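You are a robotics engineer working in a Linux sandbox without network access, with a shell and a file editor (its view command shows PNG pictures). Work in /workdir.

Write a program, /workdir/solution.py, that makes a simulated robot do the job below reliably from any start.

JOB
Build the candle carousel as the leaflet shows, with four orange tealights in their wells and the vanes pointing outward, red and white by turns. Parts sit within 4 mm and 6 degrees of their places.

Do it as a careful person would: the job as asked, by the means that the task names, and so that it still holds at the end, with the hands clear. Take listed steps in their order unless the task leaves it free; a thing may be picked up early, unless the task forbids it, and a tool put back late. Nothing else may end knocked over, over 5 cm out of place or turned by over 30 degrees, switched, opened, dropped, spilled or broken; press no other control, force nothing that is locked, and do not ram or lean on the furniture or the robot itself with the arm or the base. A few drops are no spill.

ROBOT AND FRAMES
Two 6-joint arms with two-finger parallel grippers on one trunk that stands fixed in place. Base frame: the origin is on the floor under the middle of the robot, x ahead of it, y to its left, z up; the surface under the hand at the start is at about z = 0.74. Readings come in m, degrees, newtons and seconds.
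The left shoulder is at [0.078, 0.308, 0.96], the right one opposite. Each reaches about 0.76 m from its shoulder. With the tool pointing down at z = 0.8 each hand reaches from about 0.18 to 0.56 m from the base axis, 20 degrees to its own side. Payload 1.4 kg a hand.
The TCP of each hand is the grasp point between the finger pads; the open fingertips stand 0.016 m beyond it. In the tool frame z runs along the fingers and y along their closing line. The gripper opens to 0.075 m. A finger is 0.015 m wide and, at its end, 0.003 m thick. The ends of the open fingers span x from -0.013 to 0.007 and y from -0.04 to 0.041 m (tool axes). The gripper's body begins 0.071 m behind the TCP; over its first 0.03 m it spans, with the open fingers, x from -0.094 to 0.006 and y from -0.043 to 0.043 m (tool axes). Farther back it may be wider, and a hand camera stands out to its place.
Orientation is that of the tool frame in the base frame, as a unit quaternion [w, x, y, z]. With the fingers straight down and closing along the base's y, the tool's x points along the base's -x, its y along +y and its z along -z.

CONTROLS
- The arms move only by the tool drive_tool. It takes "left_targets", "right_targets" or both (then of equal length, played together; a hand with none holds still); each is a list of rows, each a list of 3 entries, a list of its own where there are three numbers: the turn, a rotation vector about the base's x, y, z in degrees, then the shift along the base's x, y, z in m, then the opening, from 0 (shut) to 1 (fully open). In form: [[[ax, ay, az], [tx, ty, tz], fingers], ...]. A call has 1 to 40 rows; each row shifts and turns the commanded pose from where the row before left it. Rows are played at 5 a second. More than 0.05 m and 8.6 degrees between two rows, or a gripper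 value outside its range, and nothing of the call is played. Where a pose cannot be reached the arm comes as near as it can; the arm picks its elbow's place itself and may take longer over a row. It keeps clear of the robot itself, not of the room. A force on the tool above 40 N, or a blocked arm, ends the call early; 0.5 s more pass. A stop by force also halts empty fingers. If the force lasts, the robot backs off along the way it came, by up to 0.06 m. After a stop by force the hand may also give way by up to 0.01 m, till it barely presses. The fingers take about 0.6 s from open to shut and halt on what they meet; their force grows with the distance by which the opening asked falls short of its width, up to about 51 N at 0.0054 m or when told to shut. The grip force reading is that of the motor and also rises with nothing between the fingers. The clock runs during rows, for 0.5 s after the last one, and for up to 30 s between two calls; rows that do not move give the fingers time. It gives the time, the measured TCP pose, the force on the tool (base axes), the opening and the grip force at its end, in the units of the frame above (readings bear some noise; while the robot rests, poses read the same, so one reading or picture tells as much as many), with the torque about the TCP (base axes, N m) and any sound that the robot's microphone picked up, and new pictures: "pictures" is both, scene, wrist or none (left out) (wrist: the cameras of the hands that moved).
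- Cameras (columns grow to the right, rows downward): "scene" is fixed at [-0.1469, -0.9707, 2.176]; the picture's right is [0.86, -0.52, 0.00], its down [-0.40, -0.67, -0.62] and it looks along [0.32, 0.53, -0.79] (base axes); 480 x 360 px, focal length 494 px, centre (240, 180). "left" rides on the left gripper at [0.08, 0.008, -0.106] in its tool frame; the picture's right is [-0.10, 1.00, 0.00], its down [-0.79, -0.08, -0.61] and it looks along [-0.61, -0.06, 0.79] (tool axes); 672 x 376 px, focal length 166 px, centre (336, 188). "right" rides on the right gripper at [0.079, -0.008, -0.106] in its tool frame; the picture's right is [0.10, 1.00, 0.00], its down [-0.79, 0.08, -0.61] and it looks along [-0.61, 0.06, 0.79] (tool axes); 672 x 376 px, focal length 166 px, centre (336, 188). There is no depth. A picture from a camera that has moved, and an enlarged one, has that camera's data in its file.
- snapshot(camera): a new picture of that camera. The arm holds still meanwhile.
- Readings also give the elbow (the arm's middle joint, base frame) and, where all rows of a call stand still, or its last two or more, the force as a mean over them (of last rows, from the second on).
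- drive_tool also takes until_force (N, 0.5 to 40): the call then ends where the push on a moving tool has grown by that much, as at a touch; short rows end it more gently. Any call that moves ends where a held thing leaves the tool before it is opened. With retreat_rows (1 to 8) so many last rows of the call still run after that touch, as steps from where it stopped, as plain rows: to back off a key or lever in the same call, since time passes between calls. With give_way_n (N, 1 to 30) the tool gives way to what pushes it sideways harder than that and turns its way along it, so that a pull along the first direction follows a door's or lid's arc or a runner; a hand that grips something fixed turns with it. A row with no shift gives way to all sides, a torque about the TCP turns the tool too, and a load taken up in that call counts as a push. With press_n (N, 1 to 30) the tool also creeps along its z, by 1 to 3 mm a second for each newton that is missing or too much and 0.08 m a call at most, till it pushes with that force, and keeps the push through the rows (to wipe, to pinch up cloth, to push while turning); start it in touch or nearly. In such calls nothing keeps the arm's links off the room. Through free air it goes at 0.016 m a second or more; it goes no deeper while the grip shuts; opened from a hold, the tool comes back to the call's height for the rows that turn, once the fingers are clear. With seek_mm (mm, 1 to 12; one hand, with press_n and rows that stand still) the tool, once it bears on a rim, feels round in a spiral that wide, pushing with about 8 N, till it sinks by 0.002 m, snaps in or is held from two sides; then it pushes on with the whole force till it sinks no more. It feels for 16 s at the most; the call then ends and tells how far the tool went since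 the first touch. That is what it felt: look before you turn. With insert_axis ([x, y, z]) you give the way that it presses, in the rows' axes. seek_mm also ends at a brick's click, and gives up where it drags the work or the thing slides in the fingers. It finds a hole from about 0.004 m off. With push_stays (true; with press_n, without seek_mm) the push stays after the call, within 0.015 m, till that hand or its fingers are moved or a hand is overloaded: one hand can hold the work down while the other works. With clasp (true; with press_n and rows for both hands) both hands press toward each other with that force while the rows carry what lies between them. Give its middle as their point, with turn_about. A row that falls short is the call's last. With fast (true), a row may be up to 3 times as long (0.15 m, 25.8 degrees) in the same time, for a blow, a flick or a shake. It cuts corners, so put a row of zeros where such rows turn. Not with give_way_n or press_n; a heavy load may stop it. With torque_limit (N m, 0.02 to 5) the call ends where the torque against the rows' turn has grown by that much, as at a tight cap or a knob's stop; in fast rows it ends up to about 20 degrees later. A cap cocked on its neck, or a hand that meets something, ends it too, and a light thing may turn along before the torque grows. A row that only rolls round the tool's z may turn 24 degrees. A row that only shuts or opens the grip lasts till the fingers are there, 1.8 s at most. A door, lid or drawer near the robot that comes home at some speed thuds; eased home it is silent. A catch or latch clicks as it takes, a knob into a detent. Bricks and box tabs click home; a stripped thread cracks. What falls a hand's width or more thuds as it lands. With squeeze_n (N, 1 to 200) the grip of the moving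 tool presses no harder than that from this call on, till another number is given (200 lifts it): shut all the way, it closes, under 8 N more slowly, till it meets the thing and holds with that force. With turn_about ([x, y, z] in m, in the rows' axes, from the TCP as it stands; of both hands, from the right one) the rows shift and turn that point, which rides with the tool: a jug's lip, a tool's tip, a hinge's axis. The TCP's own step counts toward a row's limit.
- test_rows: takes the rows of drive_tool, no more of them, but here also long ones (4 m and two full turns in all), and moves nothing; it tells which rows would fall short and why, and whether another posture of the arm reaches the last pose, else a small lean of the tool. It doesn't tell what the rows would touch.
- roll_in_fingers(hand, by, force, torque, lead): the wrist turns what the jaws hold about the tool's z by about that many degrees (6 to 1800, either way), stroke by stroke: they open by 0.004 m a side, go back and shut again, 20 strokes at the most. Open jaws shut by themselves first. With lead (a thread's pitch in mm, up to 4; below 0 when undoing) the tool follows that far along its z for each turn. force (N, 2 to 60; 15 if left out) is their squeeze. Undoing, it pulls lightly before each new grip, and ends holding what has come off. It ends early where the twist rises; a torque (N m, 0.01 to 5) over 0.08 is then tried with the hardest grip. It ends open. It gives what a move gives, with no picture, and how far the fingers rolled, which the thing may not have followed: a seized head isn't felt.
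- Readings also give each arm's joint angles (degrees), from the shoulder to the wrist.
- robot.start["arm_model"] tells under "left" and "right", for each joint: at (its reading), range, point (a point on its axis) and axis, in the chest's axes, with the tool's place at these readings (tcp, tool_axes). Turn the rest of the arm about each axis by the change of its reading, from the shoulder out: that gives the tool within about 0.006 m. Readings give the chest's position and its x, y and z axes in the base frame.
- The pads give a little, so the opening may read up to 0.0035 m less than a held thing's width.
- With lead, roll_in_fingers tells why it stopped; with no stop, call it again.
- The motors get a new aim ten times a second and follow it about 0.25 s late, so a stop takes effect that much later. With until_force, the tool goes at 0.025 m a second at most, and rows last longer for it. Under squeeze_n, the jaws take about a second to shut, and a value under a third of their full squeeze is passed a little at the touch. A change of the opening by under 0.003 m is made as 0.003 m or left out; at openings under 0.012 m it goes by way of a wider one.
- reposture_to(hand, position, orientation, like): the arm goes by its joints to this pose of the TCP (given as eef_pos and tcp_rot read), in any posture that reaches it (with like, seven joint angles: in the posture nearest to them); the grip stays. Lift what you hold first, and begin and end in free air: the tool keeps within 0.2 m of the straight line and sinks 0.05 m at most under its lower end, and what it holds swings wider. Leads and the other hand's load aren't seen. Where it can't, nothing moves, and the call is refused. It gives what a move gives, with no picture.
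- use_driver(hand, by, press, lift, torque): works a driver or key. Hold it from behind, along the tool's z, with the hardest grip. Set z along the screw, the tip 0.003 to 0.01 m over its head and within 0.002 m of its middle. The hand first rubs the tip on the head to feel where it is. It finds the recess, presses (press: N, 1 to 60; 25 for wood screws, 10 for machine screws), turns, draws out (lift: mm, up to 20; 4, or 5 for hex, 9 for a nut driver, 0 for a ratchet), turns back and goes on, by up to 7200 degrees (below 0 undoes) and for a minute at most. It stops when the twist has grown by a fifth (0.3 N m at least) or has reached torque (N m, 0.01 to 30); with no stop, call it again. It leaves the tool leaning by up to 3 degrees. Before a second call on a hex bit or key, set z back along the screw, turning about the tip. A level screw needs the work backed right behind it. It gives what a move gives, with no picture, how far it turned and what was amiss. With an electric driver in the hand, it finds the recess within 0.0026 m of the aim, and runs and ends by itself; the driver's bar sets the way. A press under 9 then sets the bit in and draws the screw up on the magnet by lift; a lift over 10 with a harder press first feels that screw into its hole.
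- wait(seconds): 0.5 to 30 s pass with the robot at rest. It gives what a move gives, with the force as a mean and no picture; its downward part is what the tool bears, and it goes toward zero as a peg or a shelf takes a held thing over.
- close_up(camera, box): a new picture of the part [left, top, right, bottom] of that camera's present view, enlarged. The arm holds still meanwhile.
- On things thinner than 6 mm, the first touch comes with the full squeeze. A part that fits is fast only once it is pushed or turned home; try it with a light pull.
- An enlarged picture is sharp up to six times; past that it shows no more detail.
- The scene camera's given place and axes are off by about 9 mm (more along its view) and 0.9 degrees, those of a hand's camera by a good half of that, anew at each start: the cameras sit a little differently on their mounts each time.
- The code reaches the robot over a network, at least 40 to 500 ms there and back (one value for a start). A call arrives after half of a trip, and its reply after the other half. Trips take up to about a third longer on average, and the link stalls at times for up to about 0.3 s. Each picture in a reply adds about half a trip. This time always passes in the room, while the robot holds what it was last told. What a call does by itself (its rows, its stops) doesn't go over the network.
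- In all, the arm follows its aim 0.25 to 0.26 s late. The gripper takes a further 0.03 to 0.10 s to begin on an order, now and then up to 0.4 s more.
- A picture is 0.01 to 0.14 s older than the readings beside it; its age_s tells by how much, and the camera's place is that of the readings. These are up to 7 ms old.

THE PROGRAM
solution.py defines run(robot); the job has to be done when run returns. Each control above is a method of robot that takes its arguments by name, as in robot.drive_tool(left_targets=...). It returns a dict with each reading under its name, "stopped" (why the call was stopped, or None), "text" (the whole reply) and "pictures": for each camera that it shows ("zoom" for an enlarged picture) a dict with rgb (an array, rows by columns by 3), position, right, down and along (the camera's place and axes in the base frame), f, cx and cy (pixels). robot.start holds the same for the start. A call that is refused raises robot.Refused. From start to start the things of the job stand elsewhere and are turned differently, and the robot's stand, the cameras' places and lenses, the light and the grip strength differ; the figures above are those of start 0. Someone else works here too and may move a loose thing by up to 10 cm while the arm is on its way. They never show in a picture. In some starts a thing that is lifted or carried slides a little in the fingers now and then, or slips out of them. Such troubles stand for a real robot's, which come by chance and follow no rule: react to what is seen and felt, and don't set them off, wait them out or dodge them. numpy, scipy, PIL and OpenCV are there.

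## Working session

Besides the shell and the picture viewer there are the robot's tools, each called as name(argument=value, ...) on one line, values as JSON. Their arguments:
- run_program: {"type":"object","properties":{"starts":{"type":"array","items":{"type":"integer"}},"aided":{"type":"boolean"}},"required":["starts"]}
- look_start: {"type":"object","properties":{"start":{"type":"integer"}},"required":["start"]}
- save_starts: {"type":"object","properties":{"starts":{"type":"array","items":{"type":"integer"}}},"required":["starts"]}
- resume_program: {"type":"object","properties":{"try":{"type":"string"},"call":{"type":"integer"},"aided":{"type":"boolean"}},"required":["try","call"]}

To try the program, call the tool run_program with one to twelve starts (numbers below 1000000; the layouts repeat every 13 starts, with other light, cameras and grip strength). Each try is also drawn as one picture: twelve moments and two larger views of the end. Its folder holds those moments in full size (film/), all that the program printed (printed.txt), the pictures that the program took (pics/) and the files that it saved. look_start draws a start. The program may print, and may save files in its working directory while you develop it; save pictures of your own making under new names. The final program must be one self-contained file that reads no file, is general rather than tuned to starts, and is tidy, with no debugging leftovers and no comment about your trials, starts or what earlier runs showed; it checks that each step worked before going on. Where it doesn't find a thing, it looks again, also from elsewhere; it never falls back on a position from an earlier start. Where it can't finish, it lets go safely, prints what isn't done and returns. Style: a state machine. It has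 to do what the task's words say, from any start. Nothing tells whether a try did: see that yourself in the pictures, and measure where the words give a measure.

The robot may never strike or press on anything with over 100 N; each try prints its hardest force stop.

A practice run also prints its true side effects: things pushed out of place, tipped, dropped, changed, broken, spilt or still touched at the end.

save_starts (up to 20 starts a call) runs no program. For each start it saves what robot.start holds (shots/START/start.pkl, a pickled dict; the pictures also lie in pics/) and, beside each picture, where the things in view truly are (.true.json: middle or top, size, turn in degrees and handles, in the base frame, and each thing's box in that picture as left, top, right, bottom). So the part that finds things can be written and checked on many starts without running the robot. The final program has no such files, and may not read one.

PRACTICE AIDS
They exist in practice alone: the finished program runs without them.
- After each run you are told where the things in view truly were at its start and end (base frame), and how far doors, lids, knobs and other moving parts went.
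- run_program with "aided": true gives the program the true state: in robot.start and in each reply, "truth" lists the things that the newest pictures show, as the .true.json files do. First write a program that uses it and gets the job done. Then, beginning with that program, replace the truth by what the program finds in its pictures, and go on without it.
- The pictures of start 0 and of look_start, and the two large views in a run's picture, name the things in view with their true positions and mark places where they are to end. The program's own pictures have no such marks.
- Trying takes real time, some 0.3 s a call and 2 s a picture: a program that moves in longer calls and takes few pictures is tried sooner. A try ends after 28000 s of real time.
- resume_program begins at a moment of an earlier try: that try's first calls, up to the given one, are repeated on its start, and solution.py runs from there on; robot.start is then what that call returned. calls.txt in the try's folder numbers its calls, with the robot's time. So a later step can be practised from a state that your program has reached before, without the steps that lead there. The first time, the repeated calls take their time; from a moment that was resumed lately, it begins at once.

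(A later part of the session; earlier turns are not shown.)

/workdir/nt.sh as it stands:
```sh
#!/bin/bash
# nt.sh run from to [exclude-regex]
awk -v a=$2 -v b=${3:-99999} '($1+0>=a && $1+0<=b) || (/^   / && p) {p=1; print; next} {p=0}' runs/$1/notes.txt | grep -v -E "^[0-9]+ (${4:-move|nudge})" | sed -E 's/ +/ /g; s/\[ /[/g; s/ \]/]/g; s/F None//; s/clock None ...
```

```bash
cd /workdir && W=200 ./nt.sh 041_start4073 625 675 "steer" | head -120
```

```text
625 measure left white vane ok sup 0.98 shown 0.68 r 0.17 [0.32 -0.23 0.52 0.03 -0.27 0.03]
625 state CARRY white vane  real 1147 cpu 77
625 carry 1.0 fit
625 state FIT white vane  real 1147 cpu 77
627 move left [-13.82 -47.88 54.88 -10.67 90.14 55.75] [0.29 0.37 -0.42 0.22 -0.1 -0.13]
628 measure left white vane ok sup 1.00 shown 0.67 r 0.17 [0.45 0.35 -0.06 0.06 -0.07 0.07]
629 measure left hub ok sup 0.94 shown 1.03 r 0.11 [1.77 3.07 1.89 -0.35 0.07 -0.18]
629 measure left white vane ok sup 0.97 shown 0.67 r 0.17 [0.26 0.19 0.03 0.04 -0. 0.04]
630 move right [43.38 57.83 -39.59 -69.77 -32.82 -2.51] [0.03 -0.06 -0.06 0.17 -0.05 -0.22]
631 measure right hub ok sup 0.86 shown 0.49 r 0.17 [-2.79 2.12 0.98 0.11 -0.02 0.42]
631 measure right white vane NO sup 0.62 shown 1.17 r 0.19 [0.43 -1.06 0.44 0.17 -0.67 0.06]
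631 track white vane 1.09 0.99 [2.14 -1.21 0.4 0.39 -0.43 -0.62]
632 measure left hub ok sup 0.94 shown 0.88 r 0.11 [0.81 0.43 -0.37 0.02 0.07 -0.16]
632 measure left white vane ok sup 0.95 shown 0.67 r 0.17 [-0.02 -0.01 -0.04 -0.02 0.04 0.01]
633 nudge [-0.41 1.44 0. 1.37 0. 1.] [-0.39 1.33 0.04 0.9 -0.16 0.7] [0 0 0 0 0 0]
634 nudge [0. 0.22 0. 0.24 0.44 0.] [0.04 0.47 0.03 0.94 0.1 -0.01] [0 1 0 1 0 0]
635 nudge [0. -0.24 0. -0.75 0.45 0.] [0.05 -0.14 -0.1 -0.04 0.43 0.03] [0 0 0 0 1 0]
636 nudge [0. -0. 0. -0.6 0. 0.] [0.07 0.05 0.02 -0.88 -0.01 -0.08] [0 0 0 1 0 0]
637 nudge [0. -0. 0. 0. 0. -0.54] [0.06 0.01 -0.01 -0.1 -0.01 -0.22] [0 0 0 0 0 0]
638 nudge [0. -0. 0. 0.31 0. 0.] [0.04 0.02 -0.02 0.38 -0.02 -0.01] [0 0 0 0 0 0]
639 nudge [0. -0. 0. 0. 0.38 0.6] [0.01 -0.02 -0. 0.11 0.3 0.61] [0 0 0 0 0 0]
641 measure right hub ok sup 1.00 shown 0.20 r 0.17 [-0.66 1.25 -0.33 0.02 0.04 -0.02]
641 measure right white vane ok sup 0.98 shown 1.00 r 0.19 [0.01 -0.48 -0.02 -0.09 -0.03 -0.03]
642 measure left hub ok sup 0.96 shown 0.87 r 0.11 [0.51 -0.47 0.14 -0.06 0.09 -0.06]
642 measure left white vane ok sup 1.00 shown 0.67 r 0.17 [0.1 0.04 0.02 -0.08 0.03 -0.14]
643 nudge [0. -0. 0. 0. -0.33 0.] [-0.12 0.04 0.02 -0.11 -0.26 -0.09] [0 0 0 0 0 0]
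645 measure right hub ok sup 1.00 shown 0.21 r 0.17 [-0.59 1.22 -0.29 0.03 0.04 -0.02]
645 measure right white vane ok sup 0.96 shown 1.00 r 0.19 [-0.02 -0.84 0.08 -0.02 -0.16 -0.02]
646 measure left hub ok sup 0.97 shown 0.83 r 0.11 [0.61 0.33 0.15 0.02 0.11 -0.02]
646 measure left white vane ok sup 0.99 shown 0.66 r 0.17 [0.13 0.07 0.01 -0.09 0.02 -0.16]
647 nudge [0. 0.19 0. 0. 0. 0.] [-0.06 0.1 0.07 -0.08 -0.04 0.04] [0 0 0 0 0 0]
649 measure right hub ok sup 0.96 shown 0.20 r 0.17 [-0.44 0.82 -0.21 0.03 0.04 -0.01]
649 measure right white vane ok sup 0.97 shown 1.00 r 0.19 [0.1 -0.54 0.09 -0. -0.11 0.]
650 measure left hub ok sup 0.97 shown 0.86 r 0.11 [0.53 -0.12 0.14 0.01 0.04 -0.03]
650 measure left white vane ok sup 0.99 shown 0.65 r 0.17 [0.11 0.07 0.02 -0.07 0.02 -0.12]
650 enter left tip [1.23 -0.42 5.61] tilt [-0.31 -1.75 0.03] sd [0.16 0.18 0.11 0.15 0.14 0.26] q [34.74 24.22 98.66 25.11 140.89 50.54]  true[531. 153. 928.] d[-3.44 2.47 -1.44] yaw 32.0 tilt 2
651 nudge [0. 1.03 0. 0.52 0. 0.96] [-0.08 1.06 0.11 0.07 -0.09 0.34] [0 0 0 0 0 0]
652 nudge [0. 0.66 0. 0. -0.29 0.] [0.06 0.96 -0.02 0.01 -0. -0.01] [0 1 0 0 0 0]
653 nudge [0. 0.61 0. 0. 0. 1.06] [-0.09 0.25 0.05 0.01 -0.03 0.83] [0 1 0 0 0 0]
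654 nudge [-0.41 -0. 0. 0. -1.39 0.] [-0.49 -0.01 0.03 -0.15 -0.81 0.07] [0 0 0 0 0 0]
654 pushed left tip [0.56 1.23 -13.66] tilt [-0.55 0.07 0.03] sd [0.33 0.39 0.5 0.17 0.16 0.27] q [34.25 26.48 98.82 25.03 139.95 51.74] F [0.2, -0.8, -0.2] true[530. 154. 908.] d[-2.9 3.57 -1.89] yaw
656 measure right hub ok sup 0.85 shown 0.33 r 0.17 [1.08 1.31 -0.26 -0.25 0.63 2.06]
656 measure right white vane ok sup 0.92 shown 0.42 r 0.20 [0.04 -0.46 0.07 -0.03 -0.07 -0.09]
657 measure left hub ok sup 0.97 shown 0.74 r 0.11 [1.15 1.24 0.44 -0.04 0.09 -0.07]
657 measure left white vane NO sup 0.00 shown 0.00 r 0.17 [0. 0. 0. 0. 0. 0.]
657 track white vane 0.82 0.82 [-6.21 -2.41 -0.64 -3.2 4.43 -2.85]
657 pushed left tip [-0.32 -0.84 -13.29] tilt [-0.28 -0.68 0.03] sd [0.27 0.27 0.17 0.25 0.27 0.47] q [34.29 26.47 98.76 25.11 139.99 51.77]  true[530. 155. 908.] d[-2.93 2.4 -1.59] yaw 32.0 tilt 3
659 move left [3.85 -2.71 -1.31 8.28 1.81 5.41] [-0.36 0.39 0.5 -0.78 0.19 0.08]
659 state CHECK white vane clock 1176.0 real 1201 cpu 80
660 measure left white vane NO sup 0.51 shown 0.31 r 0.19 [-1.47 1.67 0.38 1.53 -0.74 -0.07]
660 track white vane 0.59 0.59 [-1.22 -4.65 2.67 -0.31 -4.94 -2.55]
660 measure left hub NO sup 0.19 shown 1.26 r 0.13 [-0.65 -0.38 -0.2 -1.19 -0.68 0.07]
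660 track hub 0.6 0.52 [-2.04 0.81 -0.42 -4.29 -0.64 6.16]
661 measure right white vane NO sup 0.08 shown 0.53 r 0.19 [0.44 -0.05 0.47 -0.13 -0.04 -0.]
661 track white vane 0.31 0.34 [-0.14 -0.49 7.85 -3.64 -5.06 -5.33]
661 measure right hub NO sup 0.41 shown 0.33 r 0.17 [0.19 0.3 -0.23 0.14 0.03 0.12]
661 track hub 0.46 0.43 [0.78 2.72 -2.83 2.24 -2.28 -4.87]
661 seated white vane [1.53 3.62] [1.12 -1.88 1.4 2.77 -2.23 -0.66] true[512. 146. 924.] d[15.69 6.58 -12.67] yaw 32.0 tilt 1
661 state CHOOSE white vane  real 1206 cpu 81
661 plan white vane 2 5.52 60
661 state LOCATE white vane  real 1211 cpu 86
662 move left [-52.35 -32.91 3.09 46.55 -52.25 -57.82] [0.24 -0.16 0.14 -0.04 0.21 0.24]
663 move right [-16.16 -5.82 15.86 23.19 30.54 -29.68] [-0.1 -0.2 0.19 -0.27 -0. -0.07]
664 inspect white vane 0 0.92
664 measure right white vane ok sup 0.98 shown 1.11 r 0.19 [-0.01 -0.02 0.03 -0. 0.02 0.]
665 move right [2.67 1.53 2.39 -11. -7.12 70.08] [-0.1 -0.02 0.07 -0.11 0.17 -0.11]
666 measure right white vane ok sup 0.97 shown 0.95 r 0.18 [0.58 0.49 0.56 0.47 -0.4 0.02]
666 inspect white vane 0.87 0.89
666 settle -2.6
666 things 
 white vane [540.92 -196.32 765.92] z[-0. -0.04 1.] yaw -89 true[542. -197. 765.] d[-1.08 0.68 0.92] yaw -90.0 tilt 2
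667 measure right vane board ok sup 0.98 shown 2.33 r 0.15 [-1.82 -0.32 -0.38 0.16 0.33 0.08]
667 state PLAN white vane  real 1248 cpu 89
667 plan white vane 2 5.44 60
667 state TURN_ROTOR white vane  real 1250 cpu 91
667 fork left 60 60
668 move right [-29.81 -52.96 21.25 58.38 8.84 -37.9] [-0.17 -0.17 0.07 -0.2 -0.13 -0.05]
670 move left [35.47 36.15 -21.62 -33.31 -8.76 -5.54] [0.11 0.26 0.13 0.31 0.05 -0.08]
671 measure left hub NO sup 0.12 shown 1.21 r 0.15 [-0.26 -0.48 0.97 -0.1 0.13 0.2]
671 track hub 0.23 0.2 [-0.52 -1.75 0.81 -0.66 0.01 -2.48]
671 setback the hub is not where it was
671 state RECOVER white vane  real 1265 cpu 92
674 move right [41.18 55.31 -51.87 -13.29 -30.72 61.92] [0.26 -0.14 0.24 -0.52 0.22 0.11]
675 measure right hub NO sup 0.38 shown 1.21 r 0.25 [-1.37 5.53 2.62 -0.78 -1.15 0.92]
675 track hub 0.5 0.45 [-1.09 8.19 -3.53 -0.14 1.25 6.51]
675 measure right hub NO sup 0.38 shown 1.21 r 0.25 [-1.37 5.53 2.62 -0.78 -1.15 0.92]
675 track hub 0.56 0.52 [0.6 4.35 2.98 1.55 2.66 -20.79]
675 rotor [-3.72 -3.33 -3.4 -3.2 -3.45 -3.46]
```

```bash
cd /workdir && cat src/d_grips.py src/f_arm.py
```

```text
# ---------------------------------------------------------------- ways to hold the parts

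class Grip:
    """The tool's pose in the frame of a part that it holds, across a width. good tells if it will do for fitting.
    A grip that is askew takes the part by its edges; the pads may then turn it square. A snug one is made with
    the fingers opened less than usual."""

    good, askew, snug = True, False, False

    def __init__(self, G, width, cost=0.0, **traits):
        self.G, self.width, self.cost, self.source = G, width, cost, self
        vars(self).update(traits)

    def turned(self, spin):
        return Grip(**{**vars(self), 'G': pose(rot(EZ * spin)) @ self.G}) if spin else self

    def squared(self):
        """What a grip that is a little askew becomes once the pads have turned the part."""
        if not (self.askew and self.good):
            return self
        pinch, closing = apply(self.G, (FINGERTIP - 0.004) * EZ), self.G[:3, 1]
        return Grip(turn_about(pinch, swing(closing, np.sign(closing[1]) * EY)) @ self.G, self.width, self.cost)

    def resembles(self, G):
        return np.linalg.norm(gap(G, self.G) / np.repeat([0.013, 0.42], 3)) < 1

    def fits(self, width):
        """Whether fingers that have shut to this width can have the part between them."""
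        return 0.96 * (0.008 if self.askew else self.width) - 0.0037 < width < self.width + 0.005

    @property
    def twists(self):
        """Whether the pads may turn the part by much."""
        return self.askew and self.width > 0.009

    @property
    def wide(self):
        """The opening with which the fingers come."""
        return min(OPEN, self.width + (0.009 if self.askew or self.snug else 0.014))

    @property
    def loose(self):
        """The opening with which they go."""
        return min(OPEN, self.width + 0.009)


def grips_at(shape, point, closing, way, width, bite, pitches, cost=0.0, good=True, **traits):
    """Grips on a point that lies bite (mm) deep between the pads, pitched about the closing line from way."""
    found, fingers = [], jaws_shape(round(width + 1.5))
    for sense, pitch in itertools.product((1, -1), pitches):
        R = frame(way, sense * cross(closing, way)) @ rot(-EY * pitch * RAD)
        G = pose(R, np.array(point) * MM - R @ (-0.0005, 0, FINGERTIP - bite * MM))
        if clearance(fingers, G, shape, np.eye(4), 0.01) > 0 and clearance(PALM, G, shape, np.eye(4), 0.01) > 0.006:
            more = (wrap(pitch - 25, 360) / 60) ** 2 * good
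            found.append(Grip(G, width * MM, cost + more, good=good and -10 <= pitch <= 65, **traits))
    return found


def round_grips(kind, *bands):
    """Grips across a round part; a band gives height, width, bite and cost."""
    pitches = sorted({*range(-20, 66, 10), *range(-165, 181, 15)} - {-15, 15, 45})
    return [g for h, width, bite, cost in bands
            for g in grips_at(kind.shape, (0, 0, h), EY, -EZ, width, bite, pitches, cost) if g.G[1, 1] > 0]


def root_grips():
    """Grips on a vane's root: from above, a little rolled, from the side, on the peg, and across its edges.
    Near its inner end the opening fingers would wedge between the neighbours on the hub."""
    at = functools.partial(grips_at, RED_VANE.shape)
    for x, z, bite, cost in ((11, 7, 4, 0), (16, 7, 4, 0.1), (3, 7, 4, 0.2), (13, 9, 3, 0.4)):
        yield from at((x, 0, z), EY, -EZ, 8, bite, range(-165, 181, 15), cost, x > 8)
    for x, roll in itertools.product((12, 16), (4, -4, 8, -8)):
        R, width = rot(roll * RAD * EX), 8 + abs(roll) / 7
        yield from at((x, 0, 8), R[:, 1], -R[:, 2], width, 3.5, range(-30, 46, 15), roll ** 2 / 16, askew=True)
    for way in (EY, -EY):
        yield from at((15, 0, 6.25), EZ, way, 12.5, 3.5, range(-45, 46, 15), 0.5, False)
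        yield from at((0, 0, -6), EX, way, 8, 3, range(-60, 61, 20), 1.0, False)
    yield from at((0, 0, -9.5), EX, EZ, 8, 3, range(-60, 61, 15), 0.8, False)
    for roll in [a * RAD for a in range(0, 360, 15) if a % 90]:
        R, width = rot(roll * EX), 8 * abs(math.cos(roll)) + 12.5 * abs(math.sin(roll))
        for bite, cost in ((6, 1.2), (3.5, 2.0)):
            cost += abs(wrap(roll, math.pi / 2))
            yield from at((14, 0, 6.25), R[:, 1], -R[:, 2], width, bite, range(-60, 61, 20), cost, False, askew=True)


def blade_grips():
    """Grips on a vane's blade: by its faces, and as a last resort by its edges."""
    at, blade = functools.partial(grips_at, RED_VANE.shape), rot(BLADE_PITCH * EX)
    for point, way in (((64, -8, 0), EY), ((64, 8, 0), -EY)):
        yield from at(blade @ point + BLADE_AXIS * EZ, blade[:, 2], blade @ way, 2.2, 7, range(-40, 41, 20), 0.4, False)
    yield from at((72, 0, BLADE_AXIS), blade[:, 2], -EX, 2.2, 7, range(-40, 41, 20), 0.3, False)
    yield from at((72, 0, BLADE_AXIS), blade[:, 1], -blade[:, 2], 44, 3.5, range(-30, 31, 15), 7, False, snug=True)


@functools.lru_cache(maxsize=None)
def forks():
    """Ways to straddle a seated vane, over its root or its blade."""
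    return [g for point, width in (((16, 0, 8), 8), ((34, 0, 3), 25), ((34, 0, 3), 33))
            for g in grips_at(RED_VANE.shape, point, EY, -EZ, width, 4, range(-60, 76, 15))]


@functools.lru_cache(maxsize=None)
def grips_of(kind):
    if kind in VANES:
        return [*root_grips(), *blade_grips()] if kind is RED_VANE else grips_of(RED_VANE)
    return round_grips(kind, *{
        TEALIGHT: [(11.5, 38, 3, 0), (13, 38, 2.5, 0.4)],
        SPINDLE: [(55, 6, 9, 0), (75, 6, 9, 0), (95, 6, 9, 0.2), (120, 6, 9, 0.6)],
        TREE: [(51, 30, 3, 0.1), (35, 40, 3, 0.1), (18, 50, 6, 0), (66.5, 20, 3, 0.6)],
        HUB: [(-12, 59.8, 7, 0), (-7, 59.8, 5, 0.2)],
        FINIAL: [(13, 16, 6, 0.2), (18, 16, 5, 0), (22, 16, 4, 0.3)]}[kind])


# ---------------------------------------------------------------- arms

OPEN, SHUT, FINGERTIP = 0.075, 0.003, 0.016
STANDOFF, HOVER = 0.035, 0.022
JOINT_SETS = [list(s) for n in range(7) for s in itertools.combinations(range(6), n)]


@functools.lru_cache(maxsize=None)
def jaws_shape(opening):
    """Both fingers in the tool frame; the opening is in mm."""
    s = Shape()
    stations = [(16, -5, 0, 2.65), (1.7, -17.6, 0, 5.2), (-10.9, -29.1, 0.75, 7.4), (-26, -42.6, 1.6, 13.7),
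                (-36, -53, 2.2, 17.9), (-50, -90, 3.1, 23.7)]
    for side in (1, -1):
        rings = [[(x, side * (opening / 2 + y), z) for x, y in ((6, inner), (back, inner), (back, outer), (6, outer))]
                 for z, back, inner, outer in stations]
        for a, b in zip(rings, rings[1:]):
            s.prism(a, b, 'dark', lambda p, q: p[2] == q[2] == 16 or (p[2] != q[2] and (q[2] > -40 or p[0] > 0)))
        s.box((-94, side * opening / 2, -70), (6, side * (opening / 2 + 28), -50), None)
    return s.done()


def jaws(width):
    return jaws_shape(round(width / MM))


def palm_shape():
    """The rail, the camera's rod and the camera."""
    s = Shape(3)
    s.box((-94, -45, -101), (6, 45, -70), None)
    s.box((-20, -13, -114), (45, 13, -98), None)
    s.box((45, -23, -124), (99, 23, -89), None)
    return s.done()


PALM = palm_shape()


class Arm(Node):
    """One arm. As a frame it is the tool, where it truly is; q are the true joint angles."""

    # The filter's flaws per joint: offset, sag under the load, play, and what is left over.
    FLAWS = np.array([[1.0, 1.0, 1.2, 2.5, 2.5, 2.5], [0, 0.08, 0.1, 0.5, 0.7, 0],
                      [0.04, 0.05, 0.05, 0.04, 0.04, 0.05], [0.13, 0.17, 0.25, 0.35, 0.25, 0.3]]) * RAD
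    USUAL = np.array([[0] * 6, [0, 0.05, 0, 0.3, 0.4, 0], [-0.14, -0.05, -0.03, -0.04, -0.06, 0], [0] * 6]) * RAD
    # How far the aim has to lead a joint before it moves up or down against its friction: unloaded, and per N m.
    FRICTION = np.array([[0.57, 0.39, 0.36, 1.03, 1.25, 0.84], [-0.51, -0.35, -0.82, -1.13, -1.19, -0.86]]) * RAD
    BINDING = np.array([[0, 0.12, 0.12, 0.37, 0, 0], [0, -0.2, -0.11, -0.2, 0, 0]]) * RAD
    SCATTER = np.array([0.08, 0.09, 0.15, 0.13, 0.08, 0.1]) * RAD
    SPAN = np.array([[-110, -70, 27, -90, 14, -120], [110, 120, 160, 90, 166, 120]]) * RAD
    RADII = np.array([0.045] * 4 + [0.04] * 5 + [0.042, 0.04, 0.04, 0.034, 0.034])

    def __init__(self, robot, side, belief):
        self.robot, self.side, self.sign, self.belief = robot, side, 1 if side == 'left' else -1, belief
        start = robot.start
        self.chain = Chain(start['arm_model'][side], pose(np.array(start['chest axes']).T, start['chest position']))
        self.shoulder = self.chain.points[0]
        lever = carry(-self.shoulder)
        self.parent = Node(belief, np.eye(4), None, lever @ doubt([1.5, 1.5, 5], [0.4, 0.7, 0.05]) @ lever.T)
        self.flaws = self.USUAL.copy()
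        self.slot = belief.enrol(self, np.diag(self.FLAWS.ravel() ** 2))
        self.mount = pose(frame([-0.609, -0.06 * self.sign, 0.791], [-0.097 * self.sign, 0.9953, 0]),
                          [0.0798, 0.008 * self.sign, -0.1061])
        self.camera = Node(belief, self.mount, self, doubt([5, 3.5, 5], 0.6))
        self.motors, self.play = None, np.zeros(6)
        self.read(start)
        self.aims_at(self.motors, 0)
        self.opening, self.friction, self.cast = 1.0, self.FRICTION.copy(), np.zeros(2)
        self.partner = self.held = self.grip = None

    @property
    def load(self):
        return self.held and (self.held.shape, self.held.local)

    def absorb(self, step):
        self.flaws += step.reshape(4, 6)
        self.place()

    def place(self):
        self.q = self.motors + (self.flaws * self.weights).sum(0)
        self.local, self.J = self.chain.jacobian(self.q)
        self.low = np.maximum(self.chain.low, self.SPAN[0]) + self.flaws[0]
        self.high = np.minimum(self.chain.high, self.SPAN[1]) + self.flaws[0]

    def own_jacobian(self):
        return np.hstack([self.J * w for w in self.weights])

    def loads(self, q):
        """The torque of the arm's own weight at each joint."""
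        T, P, A = self.chain.links(q)
        places = np.array([P[0], *((P[1:4] + P[2:5]) / 2), P[5], apply(T, (-0.044, 0, -0.09))])
        beyond = np.triu(np.ones((6, 6))) * [0, 1.24, 0.85, 0.46, 0.35, 0.6]
        levers = beyond @ places - beyond.sum(1)[:, None] * P
        return 9.81 * (levers[:, 0] * A[:, 1] - levers[:, 1] * A[:, 0])

    def follow(self, T, q):
        """Takes in where the motors are, from the tool's pose as read and rough joint angles."""
        guess, J = self.chain.jacobian(q)
        trust = np.repeat([1e4, 1e3], 3)
        q = q + np.linalg.lstsq(np.vstack([J * trust[:, None], np.eye(6) * 1.5e3]),
                                np.r_[gap(guess, T) * trust, np.zeros(6)], rcond=None)[0]
        if self.motors is not None:
            moved = q - self.motors
            self.play = np.clip(self.play + moved / (0.15 * RAD) * (np.abs(moved) > 0.05 * RAD), -1, 1)
            keep = np.exp(-((np.abs(moved) + 0.3 * np.abs(moved).max()) / (25 * RAD)) ** 1.3)
            self.flaws[3] *= keep
            self.unsettle(keep)
        self.motors, self.weights = q, np.array([np.ones(6), self.loads(q), self.play, np.ones(6)])
        self.place()

    def unsettle(self, keep):
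        self.belief.fade(slice(self.slot.stop - 6, self.slot.stop), keep, np.diag((1 - keep ** 2) * self.FLAWS[3] ** 2))

    def read(self, reply):
        self.width = reply[self.side + '_gripper_width']
        self.follow(from_reading(reply[self.side + '_eef_pos'], reply[self.side + '_tcp_rot']),
                    np.array(reply[self.side + '_joint angles'])[Chain.JOINTS] * RAD)

    def pose_at(self, q):
        return self.parent.T @ self.chain.forward(q)

    def balls(self, q):
        """The tool's pose, and the middles of balls that cover the links."""
        T, P, A = self.chain.links(q)
        motor = unit(P[4] - P[5] - (P[4] - P[5]) @ A[5] * A[5])
        middles = [*np.linspace(P[1], P[2], 5)[1:], *np.linspace(P[2], P[3], 6)[1:], P[4] + 0.025 * motor, P[4],
                   (P[3] + P[5]) / 2, P[5] - 0.01 * T[:3, 2], P[5] + 0.02 * T[:3, 2]]
        return self.parent.T @ T, apply(self.parent.T, middles)

    def outline(self, q, width):
        """The arm as the robot reckons it, unaware of its flaws: the tool's pose, the balls, the hand's pieces."""
        T, balls = self.balls(q + self.motors - self.q)
        back = inv(self.parent.T)
        return back @ T, apply(back, balls), np.array(jaws(width).pieces + PALM.pieces)

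    def solve(self, T):
        """Joint angles for one pose or many, and how far they are from their ends and from awkward postures."""
        q = self.chain.inverse(inv(self.parent.T) @ T)
        return q, np.nan_to_num(np.minimum(q - self.low, self.high - q).min(-1), nan=-1.0)

    def lens(self, T=None):
        whole = self.robot.start['pictures'][self.side]
        C = self.camera.T if T is None else T @ self.camera.local
        return Lens(C, whole['f'], whole['rgb'].shape[1::-1], (whole['cx'], whole['cy']))

    def view(self, picture):
        C = pose(frame(picture['along'], picture['right']), picture['position'])
        self.follow(C @ inv(self.mount), self.motors)
        return View(picture, self.camera.T, self.cast)

    def look(self, points, border=0.008):
        """A picture that shows the points as large as is of use."""
        lens = self.lens()
        uv, depth = lens.project(np.atleast_2d(points))
        scale = lens.f / np.maximum(depth, 0.03)
        low = np.clip(uv - border * scale[:, None], 0, lens.size).min(0)
        high = np.clip(uv + border * scale[:, None], 0, lens.size).max(0)
        half = lens.size / 2 * min(1, max(*((high - low) / lens.size), 1 / 6, 0.2 * MM * scale.mean()))
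        centre = np.clip((low + high) / 2, half, lens.size - half)
        box = [int(round(x)) for x in (*(centre - half), *(centre + half))]
        return self.view(self.robot.close_up(camera=self.side, box=box)['pictures']['zoom'])

    def drive(self, aims, **options):
        """Plays the motors' aims, in rows that are short enough. The robot adds up the rows as it rounds them."""
        rows = []
        for aim in np.clip(aims, self.chain.low + 0.3 * RAD, self.chain.high - 0.3 * RAD):
            step = gap(self.command, self.chain.forward(aim))
            count = int(max(np.linalg.norm(step[:3]) / 0.044, np.linalg.norm(step[3:]) / (7.6 * RAD))) + 1
            for q in np.linspace(self.aim, aim, count + 1)[1:]:
                step = gap(self.command, self.chain.forward(q))
                shift, turn = np.round(step[:3], 4), np.round(step[3:] / RAD, 2)
                rows.append([turn.tolist(), shift.tolist(), self.opening])
                self.command = nudged(self.command, np.r_[shift, turn * RAD])
            self.aim = aim
        for first in range(0, len(rows), 40):
            reply = self.robot.drive_tool(**{self.side + '_targets': rows[first:first + 40]}, **options)
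            self.read(reply)
            if reply['stopped']:
                for arm in (self, self.partner):
                    arm.aims_at(arm.motors, 4)
                raise Setback(f'the {self.side} arm was stopped: {reply["stopped"]}')
            if 'out of reach' in reply['text']:
                self.aims_at(self.motors + self.lead(0, self.q), 6)
                raise Cramped(f'the {self.side} arm fell short')

    def aims_at(self, aim, astray):
        """Takes note of where the robot aims the motors; the next astray moves are to show that more exactly."""
        self.aim, self.command, self.astray, self.leaning = aim.copy(), self.chain.forward(aim), astray, np.zeros(6)

    def lead(self, way, q):
        """How far the aim has to lead the joints for them to move that way (1 or -1), or to stay put (0)."""
        up, down = self.friction + self.BINDING * np.abs(self.loads(q))
        return (up + down) / 2 + way * (up - down) / 2

    def motor_step(self, q):
        return q - self.q - self.flaws[1] * (self.loads(q) - self.weights[1])

    def move(self, path, pace=0.04):
        """Runs through the joint angles of path, each joint led by its friction; pace is in m a row."""
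        goals = [self.motors] + [self.motors + self.motor_step(q) for q in path]
        steps = [gap(self.chain.forward(a), self.chain.forward(b)) for a, b in zip(goals, goals[1:])]
        marks = np.cumsum([0] + [max(np.linalg.norm(s[:3]), 0.33 * np.linalg.norm(s[3:]), 1e-6) for s in steps])
        times = np.linspace(0, 1, int(1.35 * marks[-1] / pace) + 3)
        times = marks[-1] * (0.3 * times + 0.7 * times ** 2 * (3 - 2 * times))
        ways = np.diff(goals, axis=0)
        ways = np.sign(ways) * (np.abs(ways) > 0.04 * RAD)
        aims = [np.array([np.interp(t, marks, column) for column in np.transpose(goals)]) for t in times]
        legs = np.minimum(np.searchsorted(marks, times, 'right'), len(ways)) - 1
        aims = [q + self.lead(ways[leg], q) for leg, q in zip(legs, aims)]
        self.leaning = np.zeros(6)
        self.drive(aims + [aims[-1]] * 3 + [goals[-1] + self.lead(0, goals[-1])])
        note('move', self.side, (goals[-1] - goals[0]) / RAD, (self.motors - goals[-1]) / RAD)
        miss = (goals[-1] - self.motors) * (np.abs(goals[-1] - goals[0]) > 1 * RAD)
        if self.astray:
            self.aims_at(self.aim - self.astray / 10 * miss, self.astray - 1)
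        else:
            self.friction += 0.2 * np.clip(miss, -0.6 * RAD, 0.6 * RAD) * (ways[-1] == [[1], [-1]])
            self.friction = np.clip(self.friction, self.FRICTION - 0.6 * RAD, self.FRICTION + 0.6 * RAD)

    def relax(self):
        """Aims each joint where it is, so that the arm neither creeps nor presses on anything."""
        self.leaning = np.zeros(6)
        self.drive([self.motors + self.lead(0, self.q)] * 2)

    def fingers(self, width, squeeze=10):
        self.opening = min(1.0, width / OPEN)
        self.drive([self.aim] * (3 if width else 7), squeeze_n=squeeze)

    def glide(self, T, pace=0.008, wholly=True):
        """Goes straight to the pose T; if not wholly, then as far as the arm can."""
        step = gap(self.T, T)
        count = int(np.linalg.norm(step[:3]) / 0.009) + 1
        q, room = self.solve(np.array([nudged(self.T, step * (k + 1) / count) for k in range(count)]))
        reached = np.minimum.accumulate(room) > -1 * RAD
        if not reached[-1 if wholly else 0] or (wholly and room[-1] < 0.5 * RAD):
            raise Setback(f'the {self.side} arm cannot reach')
        self.move(list(q[reached]), pace)

    def withdraw(self):
        """Draws the fingers back along themselves."""
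        self.glide(backed(self.T, STANDOFF), wholly=False)

    def best_step(self, point, step, weights):
        """Joint steps for a small step of a point of the hand; weights @ error tells how much an error matters.
        A joint that is left stuck stays exact, so only those move that gain more than they scatter."""
        J = weights @ carry(point - self.T[:3, 3]) @ np.kron(np.eye(2), self.parent.T[:3, :3]) @ self.J
        want, options = weights @ step, []
        scatter = self.SCATTER / (1, 1, math.sin(self.q[2] / 2), 1, 1, 1)
        for joints in JOINT_SETS:
            A, dq = J[:, joints], np.zeros(6)
            dq[joints] = np.linalg.solve(A.T @ A + 300 * np.eye(len(joints)), A.T @ want)
            cost = ((J @ dq - want) ** 2).sum() + ((A * scatter[joints]) ** 2).sum() + 0.3 * len(joints)
            outside = (np.minimum(self.q + dq - self.low, self.high - self.q - dq)[joints] < 0).any()
            options.append((cost + 1e3 * outside, joints, dq))
        return min(options, key=lambda option: option[0])[2]

    def nudge(self, point, step, weights):
        """Takes such a step if it does any good. A joint is first led a little short; while it goes on the same way,
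        it keeps leaning on its friction."""
        dq = self.best_step(point, step, weights)
        if not dq.any():
            return False
        way, q = np.sign(dq), self.q + dq
        note('before nudge', self)
        dq = self.motor_step(q) * np.abs(way)
        going_on = (way == self.leaning) & (way != 0)
        aim = np.where(going_on, self.aim, self.motors + self.lead(way, q) - way * 0.15 * RAD) + dq
        self.drive(np.linspace(aim - dq, aim, int(np.linalg.norm(step[:3]) / 0.004) + 2)[1:])
        self.leaning = way
        note('nudge', dq / RAD, (self.motors - Dev.motors) / RAD, going_on * 1)
        return True
```

```bash
cd /workdir && sed -n 640,668p runs/041_start4073/calls.txt | cut -c1-220; ./py rp.py 041_start4073 656,657,660,661 raw
```

```text
640 1159.3 s drive_tool
641 1159.4 s close_up
642 1159.7 s close_up
643 1160.7 s drive_tool
644 1161.8 s drive_tool
645 1162.0 s close_up
646 1162.3 s close_up
647 1163.3 s drive_tool
648 1164.4 s drive_tool
649 1164.5 s close_up
650 1164.8 s close_up
651 1166.2 s drive_tool
652 1167.3 s drive_tool
653 1168.4 s drive_tool
654 1169.4 s drive_tool
655 1170.5 s drive_tool
656 1170.7 s close_up
657 1170.9 s close_up
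658 1172.9 s drive_tool
659 1176.0 s drive_tool
660 1176.1 s close_up
661 1177.2 s close_up
662 1187.5 s drive_tool
663 1191.7 s drive_tool
664 1191.9 s close_up
665 1197.7 s drive_tool
666 1197.8 s close_up
667 1199.4 s close_up
668 1207.0 s drive_tool
```

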